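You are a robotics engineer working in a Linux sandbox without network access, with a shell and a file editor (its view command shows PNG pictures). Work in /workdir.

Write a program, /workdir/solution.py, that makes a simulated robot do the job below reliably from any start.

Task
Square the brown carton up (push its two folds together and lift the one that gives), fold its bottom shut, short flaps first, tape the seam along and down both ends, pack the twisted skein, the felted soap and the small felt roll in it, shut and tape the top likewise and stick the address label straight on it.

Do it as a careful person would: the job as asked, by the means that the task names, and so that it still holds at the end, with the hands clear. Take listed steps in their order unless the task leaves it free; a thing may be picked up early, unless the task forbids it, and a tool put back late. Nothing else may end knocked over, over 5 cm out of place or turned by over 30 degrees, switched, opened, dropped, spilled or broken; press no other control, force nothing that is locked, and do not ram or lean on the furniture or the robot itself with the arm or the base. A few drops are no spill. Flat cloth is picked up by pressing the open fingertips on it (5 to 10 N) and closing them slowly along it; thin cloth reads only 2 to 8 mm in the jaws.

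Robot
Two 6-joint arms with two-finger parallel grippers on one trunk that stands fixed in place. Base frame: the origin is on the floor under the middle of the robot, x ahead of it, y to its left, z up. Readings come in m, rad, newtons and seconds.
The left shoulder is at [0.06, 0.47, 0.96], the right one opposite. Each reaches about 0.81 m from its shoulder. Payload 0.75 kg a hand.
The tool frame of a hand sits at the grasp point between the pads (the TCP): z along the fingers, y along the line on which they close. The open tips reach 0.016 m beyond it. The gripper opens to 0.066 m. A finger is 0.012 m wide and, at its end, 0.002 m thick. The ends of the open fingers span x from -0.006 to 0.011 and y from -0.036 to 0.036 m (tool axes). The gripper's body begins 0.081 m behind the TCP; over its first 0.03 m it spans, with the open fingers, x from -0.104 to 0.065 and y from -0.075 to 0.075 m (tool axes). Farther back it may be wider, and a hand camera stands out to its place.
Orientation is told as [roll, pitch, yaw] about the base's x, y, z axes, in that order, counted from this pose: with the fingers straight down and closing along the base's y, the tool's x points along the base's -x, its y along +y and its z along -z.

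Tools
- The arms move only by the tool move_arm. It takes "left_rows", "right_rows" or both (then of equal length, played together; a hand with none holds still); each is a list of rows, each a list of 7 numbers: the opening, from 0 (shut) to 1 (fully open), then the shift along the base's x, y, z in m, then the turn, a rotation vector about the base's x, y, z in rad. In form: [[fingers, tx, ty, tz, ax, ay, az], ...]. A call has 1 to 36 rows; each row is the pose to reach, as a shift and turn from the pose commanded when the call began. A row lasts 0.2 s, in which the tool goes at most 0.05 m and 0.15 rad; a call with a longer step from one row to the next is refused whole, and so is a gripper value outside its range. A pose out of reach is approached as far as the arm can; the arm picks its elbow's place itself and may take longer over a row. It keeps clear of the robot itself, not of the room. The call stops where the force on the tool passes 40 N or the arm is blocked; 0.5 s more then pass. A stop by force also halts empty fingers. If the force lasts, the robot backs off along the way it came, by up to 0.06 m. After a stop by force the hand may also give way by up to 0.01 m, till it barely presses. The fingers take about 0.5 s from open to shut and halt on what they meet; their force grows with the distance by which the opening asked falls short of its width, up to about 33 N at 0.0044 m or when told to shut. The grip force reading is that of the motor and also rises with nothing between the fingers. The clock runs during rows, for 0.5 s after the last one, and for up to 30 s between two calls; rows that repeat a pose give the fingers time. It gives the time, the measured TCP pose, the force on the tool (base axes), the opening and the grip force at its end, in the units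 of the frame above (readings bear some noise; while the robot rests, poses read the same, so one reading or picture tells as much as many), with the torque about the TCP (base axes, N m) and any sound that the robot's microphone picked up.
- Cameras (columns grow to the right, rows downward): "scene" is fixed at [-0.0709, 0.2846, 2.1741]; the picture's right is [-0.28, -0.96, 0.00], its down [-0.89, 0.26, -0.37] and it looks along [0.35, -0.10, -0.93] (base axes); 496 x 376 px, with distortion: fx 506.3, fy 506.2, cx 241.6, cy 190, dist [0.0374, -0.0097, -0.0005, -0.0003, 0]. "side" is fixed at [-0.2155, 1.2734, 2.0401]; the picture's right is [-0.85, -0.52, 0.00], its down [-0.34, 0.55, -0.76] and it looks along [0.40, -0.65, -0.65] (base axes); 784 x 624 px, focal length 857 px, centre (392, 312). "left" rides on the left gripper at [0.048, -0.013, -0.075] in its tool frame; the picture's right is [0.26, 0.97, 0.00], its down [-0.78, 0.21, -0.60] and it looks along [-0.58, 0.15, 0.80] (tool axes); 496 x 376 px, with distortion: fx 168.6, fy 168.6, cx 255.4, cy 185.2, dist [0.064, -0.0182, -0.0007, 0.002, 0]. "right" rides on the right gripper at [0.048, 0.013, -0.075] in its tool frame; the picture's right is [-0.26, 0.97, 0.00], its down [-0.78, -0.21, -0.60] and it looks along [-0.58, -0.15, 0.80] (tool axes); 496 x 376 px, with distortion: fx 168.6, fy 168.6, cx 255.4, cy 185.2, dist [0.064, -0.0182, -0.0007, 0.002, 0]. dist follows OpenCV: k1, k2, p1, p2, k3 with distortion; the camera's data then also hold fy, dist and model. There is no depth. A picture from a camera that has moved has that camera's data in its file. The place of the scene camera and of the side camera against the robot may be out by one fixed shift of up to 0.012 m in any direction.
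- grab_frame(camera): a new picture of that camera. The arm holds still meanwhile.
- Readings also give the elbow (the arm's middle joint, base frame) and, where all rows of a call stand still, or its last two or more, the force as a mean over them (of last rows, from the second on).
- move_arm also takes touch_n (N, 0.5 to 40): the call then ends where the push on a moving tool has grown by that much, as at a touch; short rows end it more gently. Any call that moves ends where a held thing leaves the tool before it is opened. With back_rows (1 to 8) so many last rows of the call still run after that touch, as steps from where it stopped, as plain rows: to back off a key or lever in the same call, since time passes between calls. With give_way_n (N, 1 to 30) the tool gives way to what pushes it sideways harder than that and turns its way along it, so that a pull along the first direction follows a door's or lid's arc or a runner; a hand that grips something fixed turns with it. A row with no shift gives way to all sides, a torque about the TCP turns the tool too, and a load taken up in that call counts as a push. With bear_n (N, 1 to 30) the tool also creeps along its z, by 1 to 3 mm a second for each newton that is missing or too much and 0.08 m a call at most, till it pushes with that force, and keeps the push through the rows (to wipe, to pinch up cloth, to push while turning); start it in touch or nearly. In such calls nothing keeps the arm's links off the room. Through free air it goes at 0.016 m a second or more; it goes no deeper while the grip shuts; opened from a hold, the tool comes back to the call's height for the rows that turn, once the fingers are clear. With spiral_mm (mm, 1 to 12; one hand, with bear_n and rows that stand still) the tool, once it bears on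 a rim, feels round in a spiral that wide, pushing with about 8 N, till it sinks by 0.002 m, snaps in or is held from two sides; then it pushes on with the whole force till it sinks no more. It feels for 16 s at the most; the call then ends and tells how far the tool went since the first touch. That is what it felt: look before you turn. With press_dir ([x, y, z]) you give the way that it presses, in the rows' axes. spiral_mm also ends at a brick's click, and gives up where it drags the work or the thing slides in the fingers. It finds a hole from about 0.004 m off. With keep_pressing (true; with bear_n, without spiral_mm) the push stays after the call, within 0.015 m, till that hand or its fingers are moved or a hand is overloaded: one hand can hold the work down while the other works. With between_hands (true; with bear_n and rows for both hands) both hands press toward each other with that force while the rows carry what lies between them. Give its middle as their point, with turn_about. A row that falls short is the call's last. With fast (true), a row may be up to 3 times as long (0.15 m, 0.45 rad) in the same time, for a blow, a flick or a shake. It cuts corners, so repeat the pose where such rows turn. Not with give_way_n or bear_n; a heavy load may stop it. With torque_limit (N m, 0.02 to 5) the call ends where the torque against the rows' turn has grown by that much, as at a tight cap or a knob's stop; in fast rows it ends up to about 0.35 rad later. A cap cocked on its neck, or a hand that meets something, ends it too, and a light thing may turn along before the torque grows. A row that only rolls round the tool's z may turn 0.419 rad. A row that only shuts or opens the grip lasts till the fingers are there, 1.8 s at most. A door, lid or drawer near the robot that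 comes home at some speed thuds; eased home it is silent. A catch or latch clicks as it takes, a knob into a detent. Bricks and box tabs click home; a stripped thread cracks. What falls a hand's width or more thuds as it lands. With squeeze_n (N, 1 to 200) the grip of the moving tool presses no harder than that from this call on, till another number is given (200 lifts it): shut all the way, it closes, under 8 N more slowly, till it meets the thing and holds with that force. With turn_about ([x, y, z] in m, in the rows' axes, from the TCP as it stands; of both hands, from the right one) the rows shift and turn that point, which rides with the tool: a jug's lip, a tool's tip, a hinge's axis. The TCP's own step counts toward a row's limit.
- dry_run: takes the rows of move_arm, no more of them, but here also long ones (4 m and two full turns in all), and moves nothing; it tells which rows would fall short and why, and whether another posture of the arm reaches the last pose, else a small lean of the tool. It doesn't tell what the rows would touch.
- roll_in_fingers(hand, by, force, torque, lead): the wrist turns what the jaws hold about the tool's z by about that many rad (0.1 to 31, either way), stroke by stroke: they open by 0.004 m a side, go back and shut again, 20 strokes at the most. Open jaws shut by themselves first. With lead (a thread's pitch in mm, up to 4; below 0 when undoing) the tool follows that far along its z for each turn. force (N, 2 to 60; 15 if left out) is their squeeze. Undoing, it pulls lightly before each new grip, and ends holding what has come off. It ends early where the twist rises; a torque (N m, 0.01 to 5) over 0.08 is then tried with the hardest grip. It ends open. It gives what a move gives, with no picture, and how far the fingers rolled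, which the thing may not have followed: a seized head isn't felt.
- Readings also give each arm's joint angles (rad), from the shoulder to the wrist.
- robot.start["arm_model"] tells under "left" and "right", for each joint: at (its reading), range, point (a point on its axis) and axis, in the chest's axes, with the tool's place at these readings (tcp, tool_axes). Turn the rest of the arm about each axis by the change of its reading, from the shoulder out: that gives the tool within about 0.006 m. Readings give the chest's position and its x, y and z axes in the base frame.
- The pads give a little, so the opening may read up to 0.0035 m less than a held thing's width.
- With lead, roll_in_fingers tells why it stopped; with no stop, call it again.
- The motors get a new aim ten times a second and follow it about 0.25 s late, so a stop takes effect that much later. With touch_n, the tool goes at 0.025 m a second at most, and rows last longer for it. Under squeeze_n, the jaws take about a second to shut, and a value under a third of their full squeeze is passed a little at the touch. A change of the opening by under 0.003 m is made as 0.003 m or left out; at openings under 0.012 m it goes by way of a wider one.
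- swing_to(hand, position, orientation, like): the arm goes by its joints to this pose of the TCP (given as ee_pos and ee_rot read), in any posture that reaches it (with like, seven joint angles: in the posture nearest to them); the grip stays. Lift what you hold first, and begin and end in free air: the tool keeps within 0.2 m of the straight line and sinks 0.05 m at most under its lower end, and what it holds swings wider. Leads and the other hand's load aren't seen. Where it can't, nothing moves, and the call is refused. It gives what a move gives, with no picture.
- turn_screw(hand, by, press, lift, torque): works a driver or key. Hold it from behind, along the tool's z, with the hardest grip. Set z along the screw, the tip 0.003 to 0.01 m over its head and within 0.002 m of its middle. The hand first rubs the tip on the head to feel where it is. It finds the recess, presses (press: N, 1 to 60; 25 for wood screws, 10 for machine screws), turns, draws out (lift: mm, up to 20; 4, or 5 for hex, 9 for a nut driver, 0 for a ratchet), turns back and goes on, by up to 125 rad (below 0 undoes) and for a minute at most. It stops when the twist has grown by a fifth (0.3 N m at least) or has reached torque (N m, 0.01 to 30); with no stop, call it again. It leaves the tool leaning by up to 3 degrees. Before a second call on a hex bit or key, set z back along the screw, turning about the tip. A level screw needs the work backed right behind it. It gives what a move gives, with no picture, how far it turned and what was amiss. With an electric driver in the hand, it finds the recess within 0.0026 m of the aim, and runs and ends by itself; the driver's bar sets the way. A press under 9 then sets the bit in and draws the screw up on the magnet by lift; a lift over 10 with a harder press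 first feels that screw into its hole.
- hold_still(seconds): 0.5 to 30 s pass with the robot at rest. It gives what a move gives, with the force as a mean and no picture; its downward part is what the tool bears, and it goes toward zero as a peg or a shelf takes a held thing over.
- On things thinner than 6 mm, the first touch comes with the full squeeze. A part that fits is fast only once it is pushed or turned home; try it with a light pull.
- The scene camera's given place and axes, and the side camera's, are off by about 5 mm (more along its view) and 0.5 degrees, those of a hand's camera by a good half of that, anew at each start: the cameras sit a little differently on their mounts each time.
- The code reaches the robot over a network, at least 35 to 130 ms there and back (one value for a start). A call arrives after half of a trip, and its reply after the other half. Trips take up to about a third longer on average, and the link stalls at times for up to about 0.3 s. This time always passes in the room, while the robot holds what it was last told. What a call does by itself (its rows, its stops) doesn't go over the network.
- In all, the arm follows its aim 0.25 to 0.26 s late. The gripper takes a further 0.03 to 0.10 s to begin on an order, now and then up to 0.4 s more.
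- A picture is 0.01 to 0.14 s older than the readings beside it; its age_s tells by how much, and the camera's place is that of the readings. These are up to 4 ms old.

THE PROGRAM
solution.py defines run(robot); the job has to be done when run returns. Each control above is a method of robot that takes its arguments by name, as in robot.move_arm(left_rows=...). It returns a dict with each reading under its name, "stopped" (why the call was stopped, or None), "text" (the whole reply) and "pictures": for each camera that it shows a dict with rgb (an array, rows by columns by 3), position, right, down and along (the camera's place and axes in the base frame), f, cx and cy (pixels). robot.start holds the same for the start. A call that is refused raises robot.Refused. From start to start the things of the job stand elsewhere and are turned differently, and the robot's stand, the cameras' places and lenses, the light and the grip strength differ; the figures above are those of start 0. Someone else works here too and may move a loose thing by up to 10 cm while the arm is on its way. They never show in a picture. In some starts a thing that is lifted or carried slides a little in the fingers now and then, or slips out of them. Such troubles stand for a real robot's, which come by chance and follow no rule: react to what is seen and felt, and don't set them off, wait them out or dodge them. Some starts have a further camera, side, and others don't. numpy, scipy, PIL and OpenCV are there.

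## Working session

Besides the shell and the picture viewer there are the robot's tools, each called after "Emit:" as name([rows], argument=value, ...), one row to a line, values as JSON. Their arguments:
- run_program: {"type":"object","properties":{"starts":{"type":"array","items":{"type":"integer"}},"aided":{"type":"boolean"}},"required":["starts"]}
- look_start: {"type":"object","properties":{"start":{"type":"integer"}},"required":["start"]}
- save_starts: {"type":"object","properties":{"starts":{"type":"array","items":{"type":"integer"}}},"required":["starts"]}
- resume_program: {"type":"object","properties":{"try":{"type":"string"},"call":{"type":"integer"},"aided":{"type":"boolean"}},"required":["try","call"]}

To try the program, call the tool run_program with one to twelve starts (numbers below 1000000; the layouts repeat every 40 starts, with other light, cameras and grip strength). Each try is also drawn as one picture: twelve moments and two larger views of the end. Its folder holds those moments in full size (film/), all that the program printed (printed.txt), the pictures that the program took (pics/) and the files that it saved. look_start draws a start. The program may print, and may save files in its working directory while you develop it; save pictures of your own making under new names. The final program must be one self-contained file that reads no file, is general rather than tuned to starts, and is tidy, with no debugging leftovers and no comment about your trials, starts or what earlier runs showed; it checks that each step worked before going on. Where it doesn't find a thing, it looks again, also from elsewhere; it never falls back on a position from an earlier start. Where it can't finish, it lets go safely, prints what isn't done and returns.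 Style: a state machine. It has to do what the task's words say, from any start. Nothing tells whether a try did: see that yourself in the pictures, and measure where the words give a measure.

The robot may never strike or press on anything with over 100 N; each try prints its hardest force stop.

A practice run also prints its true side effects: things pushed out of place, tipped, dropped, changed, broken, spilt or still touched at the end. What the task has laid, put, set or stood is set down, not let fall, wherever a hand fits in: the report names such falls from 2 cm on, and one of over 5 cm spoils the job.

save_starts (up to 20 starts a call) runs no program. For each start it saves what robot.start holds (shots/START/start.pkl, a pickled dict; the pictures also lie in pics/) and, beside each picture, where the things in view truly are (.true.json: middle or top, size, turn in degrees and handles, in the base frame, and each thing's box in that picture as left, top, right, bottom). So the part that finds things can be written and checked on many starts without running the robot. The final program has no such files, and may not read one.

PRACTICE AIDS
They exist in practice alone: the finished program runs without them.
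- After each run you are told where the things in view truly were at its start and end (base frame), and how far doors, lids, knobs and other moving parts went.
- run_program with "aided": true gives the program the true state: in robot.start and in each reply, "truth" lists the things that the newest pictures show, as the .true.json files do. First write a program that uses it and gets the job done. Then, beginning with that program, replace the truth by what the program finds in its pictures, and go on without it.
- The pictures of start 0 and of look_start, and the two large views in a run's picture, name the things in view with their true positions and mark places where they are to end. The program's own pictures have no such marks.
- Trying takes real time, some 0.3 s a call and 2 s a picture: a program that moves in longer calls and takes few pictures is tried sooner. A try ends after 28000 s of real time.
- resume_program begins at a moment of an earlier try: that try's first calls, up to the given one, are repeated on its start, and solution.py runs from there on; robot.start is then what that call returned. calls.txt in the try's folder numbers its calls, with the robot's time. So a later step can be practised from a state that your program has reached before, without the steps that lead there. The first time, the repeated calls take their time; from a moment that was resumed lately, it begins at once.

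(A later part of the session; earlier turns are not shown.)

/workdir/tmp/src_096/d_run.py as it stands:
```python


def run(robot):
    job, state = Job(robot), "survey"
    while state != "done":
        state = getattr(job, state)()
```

```bash
cd /workdir; sed -n 800,1070p dev/src/c_job.py; cat dev/src/d_run.py
```

```text
        way = press(*self.hands.enter(self.L, [(0.0, roll) for roll in (90, -90)], press))
        self.go({self.L: way[1]}, free=True)
        self.go({self.L: way[2]}, step=0.006)

    def tape(self):
        """Roll tape up the far wall, along the seam and down the near wall, and tear it off over the blade.

        The left hand holds the flaps down till the tape does, and then steps aside.
        """
        L, R, left = self.L, self.R, heading(self.carton.yaw + 90)
        self.hands.enter(R, [(0.0,)], lambda: self.taping(self.seat), ["carton", "hand"])
        laid = self.start_tape()
        if laid and L.grip:
            self.go({L: [(L.p + 0.04 * Z, None, None, NONE), (L.p + 0.05 * Z + 0.1 * left,)]}, step=0.02)
            self.steady()
        laid = laid and self.roll_tape(ALONG_THE_TOP) >= 4 and self.end_tape()
        self.tear_tape()
        if not laid and self.visits["tape"] % 2:
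            return "right_gun"
        self.go({L: [(L.p + 0.03 * Z, None, None, NONE), (L.p + 0.06 * Z + 0.08 * left, None, 1)]}, step=0.02)
        return "put_gun"

    def put_gun(self):
        self.seat_gun()
        self.put_back(self.R)
        return "check_tape"

    def check_tape(self):
        """Look at the seam and at both end walls; where tape is missing, another strip is laid."""
        carton = self.carton
        self.watch(self.L, self.R, flaps=[LEFT, RIGHT])
        self.hands.travel({arm: self.lookout(arm, carton.top - 0.04 * Z, bearing, 33, 0.26) for arm, bearing in ((self.L, 125), (self.R, 62))})
        shown = carton.tape_shown(self.eyes.look_all())
        if (shown[np.isfinite(shown)] < 0.22).any():
            return "shove" if self.astray else "fold_left"
        self.taped.add(carton.pose)
        self.visits.clear()
        carton.flaps[:] = 90
        return self.next_step()

    # ------------------------------------------------------------ turning the carton over

    def heave(self, after, along, heights, options):
        """Take the carton between both hands and move it into another pose. Options: dislike, spin and slant of a hand."""
        carton = self.carton

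        def way(arm, spin, slant):
            inward = heading(carton.yaw - 90 * arm.side)
            axes = rot(heading(carton.yaw + 90), -spin) @ lean(azimuth(inward), 90 - slant)
            p = tip_at(carton.middle + along * heading(carton.yaw) - 0.0735 * inward + 0.009 * Z, axes)[0]
            poses = self.swing(p, axes, after, heights, -1)
            pushes = [10 * heading(yaw - 90 * arm.side) for yaw in np.linspace(carton.yaw, after.yaw, len(poses))]
            end, last, out = poses[-1][0] + (after.lift - 0.003 - heights[-1]) * Z, poses[-1][1], -unit(pushes[-1])
            return ([(p - 0.05 * inward + 0.05 * Z, axes, 0.7, NONE), (p - 0.025 * inward, axes), (p - 0.003 * inward, axes), (p, axes, 0.7, pushes[0])]
                    + [(*pose, None, push) for pose, push in zip(poses, pushes)]
                    + [(end, last), (end, last, None, NONE), (end + 0.03 * out, last), (end + 0.05 * out + 0.07 * Z, last)])

        ways = {}
        for arm in (self.L, self.R):
            ways[arm] = way(arm, *self.hands.enter(arm, options, lambda *chosen: way(arm, *chosen), ["carton", "hand"]))
        self.confirm()
        self.go({arm: poses[1] for arm, poses in ways.items()}, free=True)
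        self.expect(after)
        for part, step in ((slice(2, 4), 0.01), (slice(4, -4), 0.02), (slice(-4, -1), 0.008), (slice(-1, None), 0.03)):
            self.go({arm: poses[part] for arm, poses in ways.items()}, step=step)
        return self.inspect()

    def shove(self):
        """Bring a carton whose flaps give no hold any more back to where it is taped."""
        after = self.carton.at(self.taping_berth())
        return self.heave(after, -0.01, [after.lift + 0.012] * 4, [(0.02 * slant, 0, slant) for slant in (10, 20, 30, 40, 55)])

    def tip_over(self):
        """Turn the carton onto its far end."""
        options = [(0.03 * abs(slant - 7), spin, slant) for spin in (30, 45, 65, 85) for slant in (3, 7, 12)]
        return self.heave(Carton("on end", *self.berth(0, 0.05)), -0.05, (0.138, 0.162, 0.176, 0.179, 0.171, 0.153, 0.125), options)

    def set_upright(self):
        """Take the left flap and stand the carton on its taped bottom."""
        goals = {yaw: Carton("upright", *self.berth(yaw, self.packing_y)) for yaw in (-20, -10, 0, 10)}

        def onward(p, R, yaw):
            return self.swing(p, R, goals[yaw], (0.109, 0.135, 0.145, 0.142, 0.13, 0.112, 0.088, 0.052))

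        options = [(0.01 * abs(tilt - 40) + 0.01 * abs(yaw + 20), 0.015, -tilt, roll, yaw)
                   for tilt in (20, 30, 40) for roll in (0, 180) for yaw in goals]
        way, yaw = self.pinch(self.L, LEFT, options, onward)
        self.set_down(self.L, way, goals[yaw])
        self.let_go(self.L)
        return self.inspect()

    # ------------------------------------------------------------ packing

    def both_sides(self, way_for):
        """Lead each hand along its way for the long flap on its side, both at once, so that their pushes cancel."""
        ways, options = {}, [(0.01 * abs(tilt - 15), tilt, roll) for tilt in (5, 15, 25, 35, 45) for roll in (0, 180)]
        for arm, flap in ((self.L, LEFT), (self.R, RIGHT)):
            ways[arm] = way_for(flap, *self.hands.enter(arm, options, lambda *chosen: way_for(flap, *chosen), ["carton", "hand"]))
        self.confirm()
        self.go({arm: way[1] for arm, way in ways.items()}, free=True)
        self.go({arm: way[2:-1] for arm, way in ways.items()}, step=0.01)
        self.go({arm: way[-1] for arm, way in ways.items()})

    def spread(self):
        """Bend both long flaps outward, so that a hand fits between them, or else a short flap."""
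        carton, limit = self.carton, -80 if self.to_pack else -20

        def bend(flap, tilt, roll):
            inward = carton.crease(flap)[2]
            axes = rot(np.cross(inward, Z), 20) @ lean(carton.yaw, tilt, roll)
            finger = 0.033 * axes[:, 1] * np.sign(axes[:, 1] @ inward)
            arc = [tip_at(carton.on_flap(flap, angle, 0.046, -0.002) - finger, axes, 1, 6 * (sin(angle) * Z - cos(angle) * inward))
                   for angle in np.linspace(carton.flaps[flap], limit, 7)]
            return ([(arc[0][0] + 0.02 * inward + z * Z, axes, 1, NONE) for z in (0.07, 0)] + arc
                    + [(arc[1][0] + 0.008 * inward + z * Z, axes, 1, NONE) for z in (0.005, 0.07)])

        self.both_sides(bend)
        carton.flaps[[LEFT, RIGHT]] = limit / 2
        return self.inspect()

    def look_inside(self):
        """Note which things lie in the carton."""
        carton = self.carton
        self.hands.travel({self.L: tip_at(carton.middle + 0.15 * Z - 0.01 * heading(carton.yaw), lean(carton.yaw - 10, 14, 180), 1)})
        view = self.eyes.look(self.L)
        floor = level(carton.middle, TABLE + 0.035) + np.array([rot(Z, carton.yaw) @ vec(x, y, 0) for x in np.linspace(-0.1, 0.1, 41)
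                                                                for y in np.linspace(-0.065, 0.065, 27)])
        self.packed |= {name for name in ITEMS if (view.shows(PARTS[name][0][0], floor) > 0).sum() > 15}

    def grasp(self, name):
        """Shut the left hand on a thing to pack; tells whether it holds it."""
        L, (length, width, _) = self.L, SIZES[name]

        def take(turned, tilt):
            place, grip = self.places[name], min(1.0, (width + 0.022) / JAWS)
            return [tip_at(level(place, TABLE + z), lean(place[2] + turned, tilt), grip, NONE) for z in (0.11, 0.05, 0.007)]

        way = self.reach_for(L, name, [(0.03 * abs(tilt - 4), turned, tilt) for turned in (0, 180) for tilt in (-8, 4, 14)], take)
        self.hands.settle(L, within=0.002)
        self.go({L: way[2]}, step=0.01)
        self.hands.jaws([L], 0)
        if not width - 0.014 < L.width < width + 0.005:
            self.hands.jaws([L], 1)
            self.go({L: way[0]})
            return False
        self.taken(L, name, way)
        L.load = np.array([(k * (length / 2 - 0.015), 0, 0.004, 0.028) for k in (-1, 0, 1)])
        return True

    def pick(self):
        """Take up the next thing that is not in the carton."""
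        self.look_inside()
        if not self.to_pack:
            return self.inspect()
        if not self.grasp(self.to_pack[0]):
            return "pick"
        self.go({self.L: (self.L.aim[0] + 0.173 * Z,)}, step=0.015)
        return "stow"

    def stow(self):
        """Lay the thing into the carton: two go side by side, the third in the groove between them."""
        L, carton, name = self.L, self.carton, self.L.holds
        along, aside, high = ITEMS[name]
        bed, seam = level(carton.middle) + rot(Z, carton.yaw) @ vec(along, aside, 0), heading(carton.yaw)
        shaft = [tip_at(bed + k * (0.007 + along) * -seam + z * Z, rot(seam, 410 * aside * slant) @ lean(carton.yaw, tilt))
                 for k, z, slant, tilt in ((1, 0.215, 0, 22), (1, 0.14, 0, 14), (1, 0.09, 1, 10), (0, high + 0.01, 1, 2), (0, high, 1, 2))]
        self.hands.travel({L: shaft[0]})
        self.confirm()
        self.go({L: shaft[1:3]}, step=0.02, free=True)
        self.go({L: shaft[3:]}, step=0.012)
        self.hands.lower(L, high - 0.015)
        self.hands.jaws([L], min(1.0, (SIZES[name][1] + 0.009) / JAWS))
        self.go({L: [(L.aim[0] + 0.035 * Z,)] + shaft[2::-1]}, step=0.015)
        return "pick"

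    def gather(self):
        """Bend both long flaps in, so that they spring back upright."""
        carton = self.carton

        def bend(flap, tilt, roll):
            inward = carton.crease(flap)[2]
            axes = rot(np.cross(inward, Z), 24) @ lean(carton.yaw, tilt, roll)
            arc = [tip_at(carton.on_flap(flap, angle, 0.048, 0.004) + min(0.0, 0.03 * sin(angle)) * inward, axes, 0, 4 * inward)
                   for angle in np.linspace(carton.flaps[flap], -8 - 0.55 * carton.flaps[flap], 7)]
            return ([(arc[0][0] - 0.015 * inward + z * Z, axes, 0, NONE) for z in (0.07, 0)] + arc
                    + [(arc[-1][0] - 0.05 * inward, axes, 0, NONE), (arc[-1][0] - 0.06 * inward + 0.07 * Z, axes)])

        self.both_sides(bend)
        carton.flaps[[LEFT, RIGHT]] = AJAR
        return self.inspect()

    # ------------------------------------------------------------ labelling

    def laying(self, toward, axes):
        """The way that sets the hanging end of the label on the carton and lowers the rest after it."""
        end = self.carton.top + 0.052 * heading(toward) - 0.024 * heading(self.carton.yaw + 90)
        return [tip_at(end - 0.092 * cos(angle) * heading(toward) + (0.095 * sin(angle) + up) * Z, rot(Z, toward) @ axes)
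                for angle, up in ((45, 0.035), (45, 0), (30, 0), (15, 0), (4, 0))]

    def label_on_top(self):
        """The place of the label on the carton, if it lies there."""
        views = [self.eyes.look(arm) for arm in (self.L, self.R) if not arm.holds] + [self.eyes.look()]
        place, score = spot("label", views, self.carton.top, 0.06, self.carton.top[2] - PARTS["label"][0][1])
        return place if score > 0.5 and not self.R.holds else None

    def take_label(self):
        """Pinch the label's free edge and peel it off the dispenser."""
        R = self.R
        if R.holds:
            return "stick_label"

        def peel(skew, roll, turned):
            place, axes = self.places["label"], lean(0, 55, roll) @ rot(Y, skew)
            edge, back = level(place, TABLE + 0.079) - self.label_bite * heading(place[2]), -rot(Z, place[2]) @ unit(level(axes[:, 2], 0) + 0.3 * X)
            way = [tip_at(edge + far * back + up * Z, rot(Z, place[2]) @ axes, 0.7) for far, up in ((0.06, 0.05), (0.04, 0), (0, 0), (0.01, 0.09))]
            return way + self.laying(self.carton.yaw + turned, axes)

        options = [(0.0003 * skew ** 2, skew, roll, turned) for skew in range(-60, 61, 15) for roll in (90, -90) for turned in (0, 180)]
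        way = self.reach_for(R, "label", options, peel)
        self.hands.settle(R)
        off, share = label_offset(self.eyes.look(R), self.places["label"])
        self.go({R: (way[2][0] + off * (share > 0.45),)}, step=0.008)
        self.hands.settle(R, within=0.002)
        self.hands.jaws([R], 0)
        R.holds, R.load, self.label_grip = "label", np.array([(0, 0, 0.075, 0.05)]), rot(Z, -self.places["label"][2]) @ R.R
        caught = R.width > 0.0025
        if not caught:
            self.go({R: way[3][:2]}, step=0.008)
            if R.width > 0.00015 or not self.lies_before(R, "label"):
                return "stick_label"
        self.label_bite += 0.005 if caught else -0.004
        self.let_go(R)
        return "take_label"

    def reach_top(self, points):
        """Travel with the left hand to above the carton; gives the way of its fingertips down onto each point and up again."""
        def dabs(tilt, roll):
            return [tip_at(point + z * Z, lean(self.carton.yaw - 90, tilt, roll), 0.6, push * Z)
                    for point in points for z, push in ((0.025, 0), (0, -6), (0.025, 0))]

        return dabs(*self.hands.enter(self.L, [(0.02 * tilt, tilt, roll) for tilt in (15, 25, 35, 45) for roll in (0, 180)], dabs))

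    def stick_label(self):
        """Lay the label along the seam, and hold it down while the right fingers slide off it."""
        L, R, carton = self.L, self.R, self.carton
        toward, = self.hands.enter(R, [(0.0, carton.yaw + turned) for turned in (0, 180)], lambda toward: self.laying(toward, self.label_grip))
        ahead, left = heading(toward), heading(carton.yaw + 90)
        self.hands.settle(R)
        self.confirm()
        self.go({R: self.laying(toward, self.label_grip)[1:]}, step=0.006)
        way = self.reach_top([carton.top + 0.022 * ahead - 0.014 * left])
        self.go({L: way[1]}, step=0.005)
        self.hands.jaws([R], 0.15)
        self.go({R: (R.aim[0] - 0.04 * ahead,)}, step=0.004)
        self.go({R: (R.aim[0] - 0.02 * ahead - 0.08 * left + 0.05 * Z,), L: way[2]})
        return self.inspect()

    def press_label(self):
        """Press the label on all over, and see that it lies straight."""
        L, place = self.L, self.label_on_top()
        if place is not None:
            points = [level(place, self.carton.top[2]) + rot(Z, place[2]) @ vec(x, y, 0)
                      for x, y in ((-0.025, 0.02), (-0.025, -0.02), (0.025, -0.02), (0.025, 0.02))]
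            self.go({L: self.reach_top(points)}, step=0.008)
        self.watch(L, self.R)
        place = self.label_on_top()
        if place is None:
            return "take_label"
        self.labelled = abs(wrap(place[2] - self.carton.yaw, 180)) < 8
        return "done" if self.labelled else "give_up"


def run(robot):
    job, state = Job(robot), "survey"
    while state != "done":
        state = job.step(state)
```

```bash
cd /workdir; cat dev/src/z_dbg.py
```

```text
# ---------------------------------------------------------------- development aids
import pickle, time, os, glob, traceback, json
np.set_printoptions(precision=3, suppress=True, linewidth=200)
CFG = json.load(open("/workdir/tmp/cfg.json"))
LOG = open("log.txt", "w")
def log(*a):
    print(*a, file=LOG, flush=True)
SAID = collections.Counter()
def say(*a):
    kind = str(a[0]).split()[0]; SAID[kind] += 1
    if SAID[kind] <= CFG.get("lines", 3) or kind == "File": print(*a)
    log(*a)
class Spy:
    Refused = Exception
    def __init__(self, robot):
        self.robot, self.start, self.n, self.truth, self.last, self.Refused = robot, robot.start, 0, {}, robot.start, robot.Refused
    def move_arm(self, **k):
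        self.n += 1; self.last = self.robot.move_arm(**k); r = self.last["stopped"]
        with open("forces.txt", "a") as f: print(self.n, *(v for s in ("left", "right") for key in ("_joint angles", "_force", "_wrist_torque") for v in self.last[s + key]), file=f)
        if r and "limit" in r: log("  TEXT", self.last["text"][:400].replace("\n", " | "))
        if r: (log if "as much as was asked" in r or "left the tool" in r and not (JOB[0].R.holds or "left hand" in r) else say)(f"  STOP {self.n}", r[8:90])
        for line in self.last["text"].split("\n"):
            if "out of reach" in line: log("  FAR", line[:10], line[58:260])
        return self.last
    def swing_to(self, **k):
        self.n += 1; self.last = self.robot.swing_to(**k); log(f" [{self.n} flip {k['hand']}]", self.last["stopped"]); return self.last
    def grab_frame(self, **k):
        self.n += 1; r = self.robot.grab_frame(**k)
        self.truth.update({t["name"]: {**t, "n": self.n} for t in r.get("truth", [])}); return r
    def __getstate__(self):
        return {k: v for k, v in self.__dict__.items() if k in ("n", "truth")}
    def fresh(self, age=3):
        return {k: t for k, t in self.truth.items() if t["n"] > self.n - age}
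_row = Arm.row
def row(self, p, R, gain):
    miss = self.ik(p, R)[1]
    if miss > 0.002:
        self.missed = max(getattr(self, "missed", 0), miss)
    return _row(self, p, R, gain)
Arm.row = row
_go = Hands.go
SHORTS = {"left bottom flap": "lb", "right bottom flap": "rb", "front bottom flap": "fb", "back bottom flap": "bb", "left top flap": "lt", "right top flap": "rt", "front top flap": "ft", "back top flap": "bt", "left wall": "W", "right wall": "W", "back wall": "Wb"}
def peek(hands, cams=None):
    spy = hands.robot; cams = cams or CFG.get("cams", ["scene"]); n0 = spy.n
    for c in cams: spy.grab_frame(camera=c)
    T = spy.fresh(len(cams)); c = T.get("brown carton"); spy.n = n0
    for t in T.values(): t["n"] = n0 - 10
    A = {SHORTS[k[13:]]: round(t["now"], 1) for k, t in T.items() if k[13:] in SHORTS}
    out = " ".join(f"{k}{v}" for k, v in sorted(A.items()) if v) + (f" c {c['centre']} {c['yaw']:.0f} t{c.get('tilt')}" if c else "")
    for name in CFG.get("things", []):
        t = T.get(NAMES[name]); out += f" {name} {t['centre']} {t['yaw']:.0f} t{t.get('tilt')}" if t else ""
    t, job = T.get("teal tape gun"), JOB[0]
    if t and c and hands.R.holds == "gun" and job.seat:
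        G = hands.R.R @ job.seat[1]; a, b = unit(G @ vec(-0.093, -0.018, 0)), unit(np.subtract(t["handles"][0], t["centre"]))
        G = turn(np.cross(a, b)) @ G; r = t["centre"] + G @ ROLLER; mid, yaw = true_middle(T, job.carton); e = heading(yaw)
        out += f" ROLLER {(1000 * vec((r - mid) @ e, (r - mid) @ heading(yaw + 90), r[2] - job.carton.top[2])).round()} psi {wrap(math.degrees(math.atan2(G[2, 0], -G[:, 0] @ e)) + 180) - 180:.0f} err {((hands.R.p + hands.R.R @ job.roller - r) * 1000).round()} axis {np.degrees(G[:, 2] @ e):.1f} {np.degrees(G[2, 2]):.1f}"
    log("      ", out); return T
JOB = [None]
def true_middle(T, carton):
    c, e = np.array(T["brown carton"]["centre"]), heading(T["brown carton"]["yaw"])
    n = np.cross(Z, e); n *= np.sign(n @ (carton.middle - c))
    return c + 0.072 * n, carton.yaw + wrap(T["brown carton"]["yaw"] - carton.yaw, 180)
def go(self, ways, *a, **k):
    import sys
    f = sys._getframe(1); where = f"{f.f_code.co_name}:{f.f_lineno}"
    if f.f_code.co_name in CFG.get("peek", []):
        ways = {x: [w] if isinstance(w, tuple) else list(w) for x, w in ways.items()}; n = max(map(len, ways.values())); m = CFG.get("every", 1)
        for i in range(0, n, m):
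            go1(self, {x: w[min(i, len(w) - 1):i + m] for x, w in ways.items()}, where, *a, **{**k, "free": k.get("free") and i + m >= n}); peek(self)
    else:
        go1(self, ways, where, *a, **k)
def go1(self, ways, where, *a, **k):
    n = len(self.heard)
    r = None
    try:
        _go(self, ways, *a, **k)
    except Stopped as ex:
        r = ex
    log(f" [{self.robot.n} {self.robot.last['time_s']:.0f}s {where}]", *(f"{x.name[0]} {x.tip} e{((x.p - x.aim[0]) * 1000).round().astype(int)} r{np.degrees(norm(rotvec(x.R @ x.aim[1].T))):.0f} F{x.force.round().astype(int)} w{x.width}" + (f" T{norm(self.robot.last['right_wrist_torque']):.2f} g{self.robot.last['right_gripper_force']:.0f}" if x.holds == "gun" else "") for x in ways))
    for x in ways:
        if getattr(x, "missed", 0):
            (say if x.missed > 0.008 else log)(f"  REACH {where} {x.name} short {x.missed:.3f} to {x.aim[0]} q {x.aim_q.round(2)}"); x.missed = 0.0
        if norm(x.q - x.aim_q) > 0.5:
            say(f"  OFF {self.robot.n} {where} {x.name} q {x.q.round(2)} aim {x.aim_q.round(2)}")
    if self.heard[n:]:
        log("   heard", self.heard[n:][:200])
    if r:
        log("  ^ raised in", where); raise r
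Hands.go = go
_choose = Hands.choose
def choose(self, arm, *a, **k):
    r = _choose(self, arm, *a, **k); (say if r[2] > 3.5 else log)(f"  choose {arm.name}", [round(float(v), 3) for v in r[0]], r[1].round(1), f"{r[2]:.2f}"); return r
Hands.choose = choose
SPY = [None]
def dump(tag, views, *more):
    pickle.dump(([(v.rgb, v.camera, v.position, v.axes, v.K, v.dist, v.gain) for v in views], SPY[0].fresh(len(views)), *more), open(f"{tag}{SPY[0].n:03d}.pkl", "wb"))
def carton_error(c, numbers, T):
    k = Carton(c.pose, 0, 0, 0); k.numbers = numbers; out = []
    for f in range(4):
        m = k.crease(f)[0]
        t = min((t for n, t in T.items() if n.endswith("flap")), key=lambda t: norm(m - t["pivot"]), default=None)
        out.append("?" if not t or norm(m - t["pivot"]) > 0.045 else f"{'{:.0f},{:.0f},{:.0f}'.format(*((m - t['pivot']) * 1000))}@{numbers[4 + f]:.0f}/{t['now']:.0f}")
    return " ".join(out)
_fit = Carton.fit
def fit(self, views, span, doubt=()):
    t0 = time.process_time(); numbers, share = _fit(self, views, span, doubt)
    if self.pose == "lying": dump("fit", views, self.pose, self.numbers.copy(), span, doubt, numbers)
    log(f"  fit {SPY[0].n} {self.pose} {numbers[0]:.3f} {numbers[1]:.3f} {numbers[2]:.0f} sh{numbers[3]:.0f} q{share:.2f}", carton_error(self, numbers, SPY[0].fresh()), f"{time.process_time() - t0:.0f}s")
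    return numbers, share
Carton.fit = fit
_find_carton = find_carton
def find_carton(cartons, views, flaps, widest):
    numbers, share, c = _find_carton(cartons, views, flaps, widest); e = carton_error(c, numbers, SPY[0].fresh())
    dump("fit", views, c.pose, c.numbers.copy(), widest, flaps, numbers)
    bad = share < 0.72 or SPY[0].truth and ("?" in e or any(max(map(abs, v[:3])) > 14 or abs(v[3] - v[4]) > 14 and min(v[3:]) < 82 for v in (list(map(float, re.split("[,@/]", w))) for w in e.split())))
    (say if CFG.get("fits") or bad else log)(f"  FIT {SPY[0].n} {c.pose[:3]} {numbers[0]:.3f} {numbers[1]:.3f} {numbers[2]:.0f} sh{numbers[3]:.0f} q{share:.2f}", e if SPY[0].truth else numbers[4:].round())
    return numbers, share, c
_find_flat = find_flat
def find_flat(views, *a):
    p, share = _find_flat(views, *a); t = SPY[0].fresh(len(views)).get("brown carton")
    log("  flat", p, f"{share:.2f}", t and (t["centre"], t["yaw"])); return p, share
NAMES = dict(skein='twisted skein', roll='small felt roll', soap='felted soap', gun='teal tape gun', label='address label')
_spot = spot
_tape_shown = Carton.tape_shown
def tape_shown(self, views):
    import sys
    if sys._getframe(1).f_code.co_name == "fit": return _tape_shown(self, views)
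    r = _tape_shown(self, views); dump("tape", views, self.pose, self.numbers); (log if r.min() > 0.25 else say)("  tape", r.round(2)); return r
Carton.tape_shown = tape_shown
_init = Trouble.__init__
def init(self, *a):
    _init(self, *a); log("  TROUBLE", *a)
Trouble.__init__ = init
_watch = Job.watch
def watch(self, *a, **k):
    _watch(self, *a, **k); c = self.carton
    if len(a) < 2: log("  tips", *(((x.tip - c.top) @ rot(Z, c.yaw) * 1000).round() for x in (self.L, self.R) if x not in a))
Job.watch = watch
def spot(name, views, *a, **k):
    p, score = _spot(name, views, *a, **k); t = SPY[0].fresh(len(views) * 2).get(NAMES[name])
    if len(views) < 5: dump("spot", views, name, a, p)
    log("  spot", name, p, f"{score:.2f}", t and f"err {((p[:2] - t['centre'][:2]) * 1000).round()} {wrap(p[2] - t['yaw'] - 90 * (name == 'label'), 180):.0f}"); return p, score
_label_offset = label_offset
def label_offset(view, place):
    off, share = _label_offset(view, place); dump("lab", [view], place); log(f"  label off {(off * 1000).round()} q{share:.2f}"); return off, share
_held = find_held_gun
def find_held_gun(view, p, R):
    seat, share = _held(view, p, R); (share < 0.7) and dump("held", [view], p, R, seat)
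    log(f"  held {np.degrees(np.arcsin(seat[1][2, 0])):.0f}/{np.degrees(np.arctan2(seat[1][1, 0], seat[1][0, 0])):.0f} roller {(seat[0] + seat[1] @ ROLLER)} q{share:.2f}"); return seat, share
def key(r):
    return np.r_[r["left_ee_pos"], r["right_ee_pos"], r["left_ee_rot"], r["right_ee_rot"], r["time_s"] * 0.002]
def run(robot):
    spy = SPY[0] = Spy(robot); job, state = Job(spy), "survey"; JOB[0] = job
    if robot.start["time_s"] > 1:
        f = min(sorted(glob.glob("/workdir/runs/*/state*.key"), reverse=True), key=lambda f: round(norm(np.loadtxt(f) - key(robot.start)), 3))
        state, old = unpack(open(f[:-3] + "pkl", "rb").read()); print("resumed", f[14:], state, f"{norm(np.loadtxt(f) - key(robot.start)):.3f}")
        if norm(np.loadtxt(f) - key(robot.start)) > 0.05: return
        state = CFG.get("as", {}).get(state, state)
        spy.n, spy.truth = old.hands.robot.n, old.hands.robot.truth; old.hands.robot = spy
        for k, v in old.homes.items():
            if not isinstance(v, tuple): old.homes[k] = v, [w[:2] for w in (old.R if k == "gun" else old.L).way_back]
        if "taped" not in old.__dict__: old.taped = set(CFG.get("taped", []))
        old.label_bite = CFG.get("bite", 0.03); old.go = old.hands.go; old.hands.heard = ''; job.__dict__.update(old.__dict__)
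    trail, seen = [], {}
    try:
        while state != "done":
            open(f"state{spy.n:03d}.pkl", "wb").write(pack((state, job))); np.savetxt(f"state{spy.n:03d}.key", key(spy.last))
            log("==", state, spy.n); trail.append(f"{state.replace('fold_', '')}@{spy.n}"); seen[state] = seen.get(state, 0) + 1
            if not hasattr(job, state) or seen[state] > CFG.get('max', 5) or state == CFG.get("stop") and seen[state] >= CFG.get("nth", 1) and len(trail) > 1:
                break
            state = job.step(state)
    except Exception:
        say("".join(traceback.format_exc().splitlines(True)[-4:]))
    print(" ".join(trail), "->", state)
import io
CLASSES = dict(Job=Job, Hands=Hands, Arm=Arm, Eyes=Eyes, Carton=Carton, Spy=Spy)
def pack(x):
    class P(pickle.Pickler):
        def persistent_id(self, o):
            return o.__name__ if isinstance(o, type) and o in CLASSES.values() else None
    go_, x[1].go = x[1].go, None
    b = io.BytesIO(); P(b).dump(x); x[1].go = go_; return b.getvalue()
def unpack(b):
    class U(pickle.Unpickler):
        def persistent_load(self, i):
            return CLASSES[i]
    return U(io.BytesIO(b)).load()
_roll_tape = Job.roll_tape
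def roll_tape(self, *st):
    n = _roll_tape(self, *st); log(f" rips{n}"); return n
Job.roll_tape = roll_tape
```

```bash
cd /workdir; cat dev/src/a_base.py
```

```text
"""Squares, tapes, packs, shuts and labels a carton with two arms.

Lengths are in metres, forces in newtons and angles in degrees, except joint angles and rotation vectors (rad).
"""
import collections
import contextlib
import functools
import itertools
import math
import re

import cv2
import numpy as np
from scipy.optimize import least_squares
from scipy.spatial.transform import Rotation

X, Y, Z = np.eye(3)
NONE = np.zeros(3)
DOWN = np.diag([-1.0, 1.0, -1.0])
TIP, JAWS = 0.016, 0.066
TABLE = 0.74
LONG, SHORT, HIGH, FLAP, BOARD = 0.21, 0.14, 0.101, 0.07, 0.0035


class Trouble(Exception):
    """A step cannot be finished."""


class Stopped(Trouble):
    """The robot ended a motion early."""


# ---------------------------------------------------------------- geometry

def vec(*a):
    return np.array(a, float)


def norm(v):
    return math.sqrt(np.dot(v, v))


def unit(v):
    return np.asarray(v, float) / norm(v)


def units(v):
    return v / (np.linalg.norm(v, axis=-1, keepdims=True) + 1e-12)


def sin(degrees):
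    return math.sin(math.radians(degrees))


def cos(degrees):
    return math.cos(math.radians(degrees))


def ramp(x, x0, x1, y0, y1):
    return float(np.interp(x, [x0, x1], [y0, y1]))


def turn(rv):
    return cv2.Rodrigues(np.asarray(rv, float))[0]


def rot(axis, degrees):
    return turn(unit(axis) * math.radians(degrees))


def rotvec(R):
    return Rotation.from_matrix(R).as_rotvec()


def heading(degrees):
    return vec(cos(degrees), sin(degrees), 0)


def azimuth(v):
    return math.degrees(math.atan2(v[1], v[0]))


def wrap(angle, period=360.0):
    return (angle + period / 2) % period - period / 2


def level(p, z=TABLE):
    return vec(p[0], p[1], z)


def lean(toward, tilt, roll=0.0):
    """Tool axes with the fingers tilted from straight down toward a heading, then rolled."""
    return rot(Z, toward) @ rot(Y, -tilt) @ DOWN @ rot(Z, roll)


def tip_at(point, R, grip=None, push=None):
    """A way point that puts the middle between the fingertips at a point."""
    return point - TIP * R[:, 2], R, grip, push


def block(middle, yaw, size):
    """An obstacle: middle, axes and half sizes."""
    return np.asarray(middle, float), rot(Z, yaw), np.asarray(size, float) / 2


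def between(low, high):
    return block(np.add(low, high) / 2, 0, np.subtract(high, low))


def depths(balls, blocks):
    """How deep the balls (rows of x, y, z, radius) reach into each of the blocks."""
    found = []
    for middle, axes, half in blocks:
        out = np.abs((balls[:, :3] - middle) @ axes) - half
        gap = np.linalg.norm(np.maximum(out, 0), axis=1) + np.minimum(out.max(axis=1), 0) - balls[:, 3]
        found.append(max(0.0, -gap.min()))
    return np.array(found)


def overlap(balls, blocks):
    return depths(balls, blocks).max(initial=0.0)


# ---------------------------------------------------------------- arms

class Arm:
    """Kinematics, corrected readings and the running command of one arm."""

    JOINTS = [0, 1, 3, 4, 5, 6]
    FRICTION = vec(0.0018, 0.0104, 0.0068, 0.0039, 0.0031, 0.0031)
    SAG = vec(0.0, 0.0375, 0.0174, 0.006, 0.051, 0.0)
    GIVE = 1 / vec(70, 250, 230, 80, 150, 80)
    BODY = np.array([[0, y, -0.095, 0.02] for y in (-0.06, -0.03, 0, 0.03, 0.06)]
                    + [[0, 0, z, 0.042] for z in (-0.125, -0.16, -0.2)]
                    + [[0.05, 0, -0.088, 0.018], [-0.06, 0, -0.115, 0.028], [-0.095, 0, -0.112, 0.028]])

    def __init__(self, name, start):
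        self.name, self.side = name, 1 if name == "left" else -1
        model, chest = start["arm_model"][name], np.array(start["chest position"])
        self.q0 = np.array(model["at"])[self.JOINTS]
        self.range = np.array(model["range"])[self.JOINTS]
        self.points = np.array(model["point"])[self.JOINTS] + chest
        self.axes = np.array([unit(model["axis"][k]) for k in self.JOINTS])
        self.p0 = np.array(model["tcp"]) + chest
        self.R0 = Rotation.from_matrix(np.array(model["tool_axes"]).T).as_matrix()
        tcp, _, points, axes = self.fk(np.zeros(6))
        self.shoulder, self.upper = points[1], points[2] - points[1]
        self.fore, self.hand = norm(points[4] - points[2]), norm(tcp - points[4])
        self.signs = np.sign(axes.sum(axis=1))
        self.offset, self.shift = np.zeros(6), np.zeros(3)
        self.grip, self.drag, self.push, self.load = 1.0, np.zeros(6), NONE, np.zeros((0, 4))
        self.holds = None
        self.read(start)
        self.adopt()
        self.cmd = self.command(self.p, self.R, self.q)

    def read(self, reply):
        self.raw = (np.array(reply[self.name + "_ee_pos"], float),
                    Rotation.from_euler("xyz", reply[self.name + "_ee_rot"]).as_matrix() @ DOWN,
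                    np.array(reply[self.name + "_joint angles"], float)[self.JOINTS])
        self.force = np.array(reply[self.name + "_force"], float)
        self.width = reply[self.name + "_width"]
        self.correct()

    def correct(self):
        """The true pose: the joints stand off their readings by fixed amounts."""
        p, R, q = self.raw
        self.q = q + self.offset
        (p0, R0), (p1, R1) = self.fk(q)[:2], self.fk(self.q)[:2]
        self.p, self.R = p + p1 - p0 + self.shift, R1 @ R0.T @ R

    def adopt(self):
        """Take the measured pose as the aim."""
        self.aim, self.aim_q = (self.p.copy(), self.R.copy()), self.q.copy()

    @property
    def tip(self):
        return self.p + TIP * self.R[:, 2]

    @property
    def miss(self):
        return norm(self.p - self.aim[0]) + 0.05 * norm(rotvec(self.R @ self.aim[1].T))

    def fk(self, q):
        R, t, points, axes = np.eye(3), NONE, np.empty((6, 3)), np.empty((6, 3))
        for k in range(6):
            points[k], axes[k] = R @ self.points[k] + t, R @ self.axes[k]
            R = R @ turn(self.axes[k] * (q[k] - self.q0[k]))
            t = points[k] - R @ self.points[k]
        return R @ self.p0 + t, R @ self.R0, points, axes

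    def pose(self, q):
        p, R = self.fk(q)[:2]
        return p + self.shift, R

    def postures(self, p, R):
        """Both sets of joint angles that give this pose, and how far the wrist is beyond full stretch."""
        reach = p - self.shift - self.hand * R[:, 2] - self.shoulder
        upper, fore = norm(self.upper), self.fore
        beyond = norm(reach) - 0.982 * (upper + fore)
        span = norm(reach) - max(beyond, 0.0)
        bend = math.acos(max(-1.0, (span ** 2 - upper ** 2 - fore ** 2) / (2 * upper * fore)))
        slope = math.acos(reach[2] / norm(reach)) - math.atan2(fore * math.sin(bend), upper + fore * math.cos(bend))
        waist, crank = math.atan2(reach[1], reach[0]), math.atan2(self.upper[0], self.upper[2])
        M = turn(-Y * (slope + bend)) @ turn(-Z * waist) @ R
        roll, spin = math.atan2(M[1, 2], M[0, 2]), math.atan2(M[2, 1], -M[2, 0])
        pitch = math.atan2(math.hypot(M[0, 2], M[1, 2]), M[2, 2])
        both = [vec(waist, slope - crank, bend + crank, roll + k * math.pi, pitch * (1 - 2 * k), spin + k * math.pi)
                for k in (0, 1)]
        return [wrap(q * self.signs, 2 * math.pi) for q in both], beyond

    def droop(self, p, R):
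        """The shoulder's angle at this pose."""
        return self.postures(p, R)[0][0][1]

    def follow(self, p, R, near):
        """The posture nearest to a given one, whatever the joints' ranges."""
        both, beyond = self.postures(p, R)
        return near + min((wrap(q - near, 2 * math.pi) for q in both), key=norm), beyond

    def room(self, q):
        """How far each joint is from the end of its range."""
        return np.minimum(q - self.offset - self.range[:, 0], self.range[:, 1] - q + self.offset)

    def ik(self, p, R, near=None):
        """The posture for a pose, and by how much it fails to give it."""
        q, beyond = self.follow(p, R, self.aim_q if near is None else near)
        inside = np.clip(q, *(self.range.T + self.offset))
        return inside, max(beyond, 0.0) + 0.2 * norm(q - inside)

    def command(self, p, R, q):
        """The pose to ask for, so that the soft joints come to rest at p, R."""
        at, axes_now, points, axes = self.fk(q)
        lever = np.cross(axes, at - 0.1 * axes_now[:, 2] - points) @ Z
        dq = self.drag + self.SAG * lever + self.GIVE * (np.cross(axes, at - points) @ self.push) - self.offset
        there, axes_there = self.fk(q + dq)[:2]
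        return p - self.shift + there - at, axes_there @ axes_now.T @ R

    def row(self, p, R, gain):
        """Advance the aim to p, R and give the pose to ask for."""
        q, miss = self.ik(p, R)
        if miss > 0.002:
            p, R = self.pose(q)
        self.drag = np.clip(self.drag + gain * (q - self.aim_q), -self.FRICTION, self.FRICTION)
        self.aim, self.aim_q = (p, R), q
        return self.command(p, R, q)

    def halt(self, row, reset):
        """A stop leaves the command on the row's line as far along as the tool got, or resets it to hold the tool there."""
        (p0, _), (p1, R1) = row
        along = unit(p1 - p0) if norm(p1 - p0) > 1e-5 else NONE
        self.push = NONE
        self.adopt()
        self.cmd = p0 + along * np.clip(np.dot(self.raw[0] - p0, along), 0.0, norm(p1 - p0)), R1
        if reset:
            self.cmd = self.command(self.p, self.R, self.q)

    def learn(self, gain):
        """In free air, what the tool misses its aim by is put down to the command."""
        (p, R), (cp, cR) = self.aim, self.cmd
        self.cmd = cp + gain * (self.p - p), turn(gain * rotvec(self.R @ R.T)) @ cR

    def steer(self, axis, point=NONE):
        """Likewise, but only along one axis and for a point that rides with the tool; the next move makes it good."""
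        miss = 0.7 * np.dot(self.p + self.R @ point - self.aim[0] - self.aim[1] @ point, axis) * axis
        self.cmd, self.aim = ((p + miss, R) for p, R in (self.cmd, self.aim))
        self.aim_q = self.ik(*self.aim)[0]

    def balls(self, p, R, grip=None):
        """The hand as balls; with an opening also its fingers and what they hold."""
        local = self.BODY
        if grip is not None:
            fingers = [[0.002, k * (grip * JAWS / 2 + y), z, r] for k in (1, -1)
                       for y, z, r in ((0.002, 0.01, 0.007), (0.006, -0.012, 0.013), (0.012, -0.04, 0.022))]
            local = np.vstack([local, fingers, self.load])
        return np.column_stack([p + local[:, :3] @ R.T, local[:, 3]])

    def blocks(self):
        """The hand and forearm, where they are aimed, as obstacles for the other arm."""
        p, R = self.aim
        points = self.fk(self.aim_q)[2]
        spans = [((-0.02, -0.077, -0.115), (0.02, 0.077, -0.076)), ((-0.12, -0.025, -0.14), (0.066, 0.025, -0.08)),
                 ((-0.04, -0.04, -0.24), (0.04, 0.04, -0.1)),
                 ((-0.02, -0.02 - self.grip * JAWS / 2, -0.08), (0.025, 0.02 + self.grip * JAWS / 2, -0.02))]
        hand = [(p + R @ np.add(low, high) / 2, R, np.subtract(high, low) / 2) for low, high in spans]
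        return hand + [block(points[4] + (points[2] - points[4]) * k, 0, [0.07] * 3) for k in (0.2, 0.4, 0.6)]

    def strain(self, poses, q):
        """What it costs in reach, joint room and turning of the wrist to lead the tool from a posture through these poses."""
        worst, turned = 0.0, 0.0
        for p, R, *_ in poses:
            last, (q, beyond) = q, self.follow(p, R, q)
            tight = np.maximum(0.0, 0.2 - self.room(q))
            worst = max(worst, 100 * max(0.0, beyond) + 10 * max(0.0, beyond + 0.052) + 20 * np.dot(tight, tight)
                        + np.interp(abs(q[4]), [0, 0.25, 0.5], [1.7, 0.2, 0]))
            turned += abs(q[3] - last[3])
        return worst + 0.1 * turned

    def rate(self, poses):
        """The least cost of these poses, with that of getting to the posture to begin in; and that posture."""
        return min(((self.strain(poses, q) + 0.03 * norm(q - self.aim_q) + 0.2 * (q[4] * self.aim_q[4] < 0) + 0.5 * (q[4] < 0), q)
                    for q in self.postures(*poses[0][:2])[0]), key=lambda rated: rated[0])


class Hands:
    """Moves one arm or both through way points, each (position, axes, opening, push); None keeps a part."""

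    PACE = vec(16, 16, 14, 9, 10, 9)

    def __init__(self, robot):
        self.robot, self.heard = robot, ""
        self.L, self.R = Arm("left", robot.start), Arm("right", robot.start)
        self.solid = {"table": [between((0.15, -1, 0), (1, 1, TABLE))],
                      "stand": [between((-0.5, -0.7, 0), (0.195, 0.7, 0.862))],
                      "shoulders": [block(arm.shoulder - 0.04 * Z, 0, (0.16, 0.16, 0.2)) for arm in (self.L, self.R)]}

    def other(self, arm):
        return self.R if arm is self.L else self.L

    @staticmethod
    def fill(ways, now, step, swing):
        """Cut the ways into rows of equal number.

        A shoulder starts to rise gently, and stays slow while its arm is stretched, or its strain would read as a blow.
        """
        rows, speed = {arm: [] for arm in ways}, 0.0
        for i in range(max(map(len, ways.values()))):
            goal = {}
            for arm, way in ways.items():
                given = (*way[min(i, len(way) - 1)], None, None, None)
                goal[arm] = tuple(old if new is None else new for old, new in zip(now[arm], given))
            turns = {arm: rotvec(goal[arm][1] @ now[arm][1].T) for arm in ways}
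            n = max(max(norm(goal[arm][0] - now[arm][0]) / step, norm(turns[arm]) / swing,
                        norm(goal[arm][3] - now[arm][3]) / 2.5) for arm in ways)
            rise = max(1e-9, *(arm.droop(*now[arm][:2]) - arm.droop(*goal[arm][:2]) for arm in ways))
            shares, fastest = [], ramp(max(arm.postures(*now[arm][:2])[1] for arm in ways), -0.06, -0.025, 0.09, 0.022)
            while sum(shares) < 1 - 1e-6:
                speed = min(rise / max(n, 1.0), speed + 0.012, fastest)
                shares.append(speed / rise)
            for arm in ways:
                (p, R, _, push), (target, _, grip, pushed) = now[arm], goal[arm]
                rows[arm] += [(p + (target - p) * k, turn(turns[arm] * k) @ R, grip, push + (pushed - push) * k)
                              for k in np.cumsum(shares) / sum(shares)]
            now = goal
        return rows

    def go(self, ways, step=0.03, swing=0.11, free=False, gain=5.0, **options):
        """Raises Stopped where the robot ends the motion early. free: the hands end in free air."""
        ways = {arm: [way] if isinstance(way, tuple) else list(way) for arm, way in ways.items()}
        rows = self.fill(ways, {arm: (*arm.aim, arm.grip, arm.push) for arm in ways}, step, swing)
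        done, total, moving = 0, len(next(iter(rows.values()))), list(ways)
        while done < total:
            asked, lists = {}, {}
            for arm in ways:
                asked[arm], lists[arm.name + "_rows"] = [arm.cmd], []
                for p, axes, arm.grip, arm.push in rows[arm][done:done + 36]:
                    (cp, cR), (lp, lR) = arm.row(p, axes, gain), asked[arm][-1]
                    shift, rv = cp - lp, rotvec(cR @ lR.T)
                    cp = lp + shift / max(1.0, norm(shift) / 0.049)
                    cR = turn(rv / max(1.0, norm(rv) / 0.147)) @ lR
                    asked[arm].append((cp, cR))
                    row = (arm.grip, *(cp - arm.cmd[0]), *rotvec(cR @ arm.cmd[1].T))
                    lists[arm.name + "_rows"].append([float(v) for v in row])
                arm.cmd = asked[arm][-1]
            reply = self.robot.move_arm(**lists, **options)
            self.note(reply)
            short = re.search(r"\w+ hand out of reach.*", reply["text"])
            why = reply["stopped"] or short and max(arm.miss for arm in ways) > 0.012 and short.group()
            if not why:
                done += 36
                continue
            found = re.search(r"row (\d+)", why)
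            played, idle = int(found.group(1)) if found else 1, self.other(next(iter(ways)))
            if idle not in ways:
                ways[idle] = rows[idle] = [(*idle.aim, idle.grip, idle.push)] * total
                asked[idle] = [idle.cmd] * (played + 1)
            for arm in ways:
                arm.halt(asked[arm][played - 1:played + 1], "measured one" in why)
                arm.grip = rows[arm][done + played - 1][2]
            if "left the tool" not in why or any(arm.holds and arm.name + " hand" in why for arm in ways):
                raise Stopped(why)
            done += min(played, total - done - 1)
        if free:
            for arm in moving:
                arm.learn(0.5)

    def note(self, reply):
        self.L.read(reply)
        self.R.read(reply)
        self.heard += "".join(re.findall(r"heard:(.*)", reply["text"]))

    def jaws(self, arms, grip, push=None):
        """Open or shut the fingers where they stand; a hard squeeze may count as a block, and is then finished."""
        for arm in arms:
            arm.holds, arm.load = None, np.zeros((0, 4))
        for _ in range(2):
            with contextlib.suppress(Stopped):
                return self.go({arm: [(None, None, grip, push)] * 4 for arm in arms})

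    def settle(self, *arms, within=0.0015):
        """Correct hands that are in free air till they rest at their aims."""
        for _ in range(3):
            off = [arm for arm in arms if arm.miss > within]
            if not off:
                return
            for arm in off:
                arm.learn(0.9)
                arm.aim_q = arm.ik(arm.p, arm.R)[0]
            self.go({arm: arm.aim for arm in off}, gain=12.0)

    def creep(self, goals, steps):
        """Move level in short steps, and correct the height after each."""
        starts = {arm: arm.aim[0] for arm in goals}
        for k in np.arange(1, steps + 1) / steps:
            self.go({arm: (level(starts[arm] + k * (p - starts[arm]), p[2]), *more) for arm, (p, *more) in goals.items()}, step=0.004)
            for arm in goals:
                arm.steer(Z)

    def lower(self, arm, depth):
        """Go down in steps by at most this much, till the hand lags because something bears it."""
        lag = arm.p[2] - arm.aim[0][2]
        for _ in range(round(depth / 0.007)):
            self.go({arm: (arm.aim[0] - 0.007 * Z,)})
            if arm.p[2] - arm.aim[0][2] > lag + 0.005:
                return

    def obstacles(self, arm, ignore=()):
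        found = [] if "hand" in ignore else self.other(arm).blocks()
        return found + [b for name, blocks in self.solid.items() if name not in ignore for b in blocks]

    def sample(self, arm, way):
        return self.fill({arm: way}, {arm: (*way[0][:2], arm.grip, NONE)}, 0.05, 0.25)[arm]

    def rate(self, arm, way, ignore=()):
        """What a way costs in reach, joint room and overlap of the hand's body with things."""
        poses = self.sample(arm, way)
        cost, first = arm.rate(poses)
        balls = np.vstack([arm.balls(p, R) for p, R, *_ in poses])
        return cost + 80 * overlap(balls, self.obstacles(arm, ignore)), first

    def choose(self, arm, options, way_for, ignore=()):
        """Of options (dislike, arguments for way_for), the arguments of the cheapest way, its posture and its cost."""
        best = None
        for dislike, *arguments in sorted(options, key=lambda o: o[0]):
            if best and dislike >= best[2]:
                break
            cost, first = self.rate(arm, way_for(*arguments), ignore)
            if not best or dislike + cost < best[2]:
                best = arguments, first, dislike + cost
        return best

    def enter(self, arm, options, way_for, ignore=()):
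        """Travel to the first point of the cheapest way and give its arguments."""
        arguments, first, _ = self.choose(arm, options, way_for, ignore)
        self.travel({arm: way_for(*arguments)[0]}, {arm: first})
        return arguments

    def route(self, arm, goal, q, grip):
        """Postures that lead to q with least overlap: directly, over higher points or by the arm's own side."""
        blocks, widest = self.obstacles(arm), max(grip, arm.grip)

        def raised(pose, near, up, back):
            return arm.ik(pose[0] + up * Z + back * unit(level(arm.shoulder - pose[0], 0)), pose[1], near)[0]

        def steps(stops, pace):
            out = []
            for a, b in zip([arm.aim_q] + stops, stops):
                n = max(1, math.ceil(np.abs((b - a) * pace).max()))
                out += [a + (b - a) * k / n for k in range(1, n + 1)]
            return out

        def reach(postures):
            return depths(np.vstack([arm.balls(*arm.pose(s), widest) for s in postures]) + vec(0, 0, 0, 0.02), blocks)

        lifts = ((0.08, 0.0), (0.16, 0.06))
        starts = [[]] + [[raised(arm.aim, arm.aim_q, *lift)] for lift in lifts]
        ends = [[]] + [[raised(goal, q, *lift)] for lift in lifts]
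        aside = np.r_[arm.ik(vec(0.3, 0.36 * arm.side, 1.1), lean(0, 20))[0][:3], (arm.aim_q + q)[3:] / 2]
        routes = [a + middle + b + [q] for middle in ([], [aside]) for a in starts for b in ends]
        best, unavoidable = None, reach([arm.aim_q, q])
        for stops in sorted(routes, key=lambda stops: len(steps(stops, self.PACE))):
            depth = (reach(steps(stops, self.PACE)) - unavoidable).max()
            if not best or depth < best[0] - 0.002:
                best = depth, stops
            if depth < 0.002:
                break
        return steps(best[1], self.PACE)

    def flip(self, arm, q):
        """Rows cannot lead the wrist through its straight position, but a swing by the joints can. Tells whether it did."""
        p, R = arm.command(*arm.pose(q), q)
        try:
            reply = self.robot.swing_to(hand=arm.name, position=p.tolist(), like=np.insert(q - arm.offset, 2, 0.0).tolist(),
                                        orientation=Rotation.from_matrix(R @ DOWN).as_euler("xyz").tolist())
        except self.robot.Refused:
            return False
        self.note(reply)
        arm.aim, arm.aim_q, arm.cmd = arm.pose(q), q, (p, R)
        if reply["stopped"]:
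            arm.halt([arm.cmd] * 2, True)
            raise Stopped(reply["stopped"])
        return True

    def flip_aside(self, arm):
        """Bend the wrist the other way high up on the arm's own side."""
        before = np.r_[arm.ik(vec(0.4, 0.4 * arm.side, 1.2), lean(0, 50))[0][:3], 0, 0.3 * np.sign(arm.aim_q[4]), 0]
        self.travel({arm: arm.pose(before)}, {arm: before})
        if not self.flip(arm, before * vec(1, 1, 1, 1, -1, 1)):
            raise Stopped(f"the {arm.name} wrist does not swing over")

    def travel(self, goals, postures=None):
        """Go by the joints to way points in free air."""
        ways = {}
        for arm, goal in goals.items():
            p, R, grip, push = (*goal, None, None)[:4]
            q = arm.ik(p, R, (postures or {}).get(arm, arm.rate([goal])[1]))[0]
            route = [arm.aim_q] + self.route(arm, goal, q, arm.grip if grip is None else grip)
            ways[arm] = [(*arm.pose(s), grip, push) for s in route]
            if q[4] * arm.aim_q[4] < 0:
                bends = np.sign(q[4]) * np.array(route)[:, 4]
                before = max(np.flatnonzero(bends < -0.3), default=0)
                after = min(before + np.flatnonzero(bends[before:] > 0.3), default=len(route) - 1)
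                self.go({arm: ways[arm][:before + 1]}, step=0.045, swing=0.14)
                if not self.flip(arm, route[after]):
                    self.flip_aside(arm)
                    return self.travel(goals, {**(postures or {}), arm: q})
                ways[arm] = ways[arm][after:]
        self.go(ways, step=0.045, swing=0.14, free=True)
```

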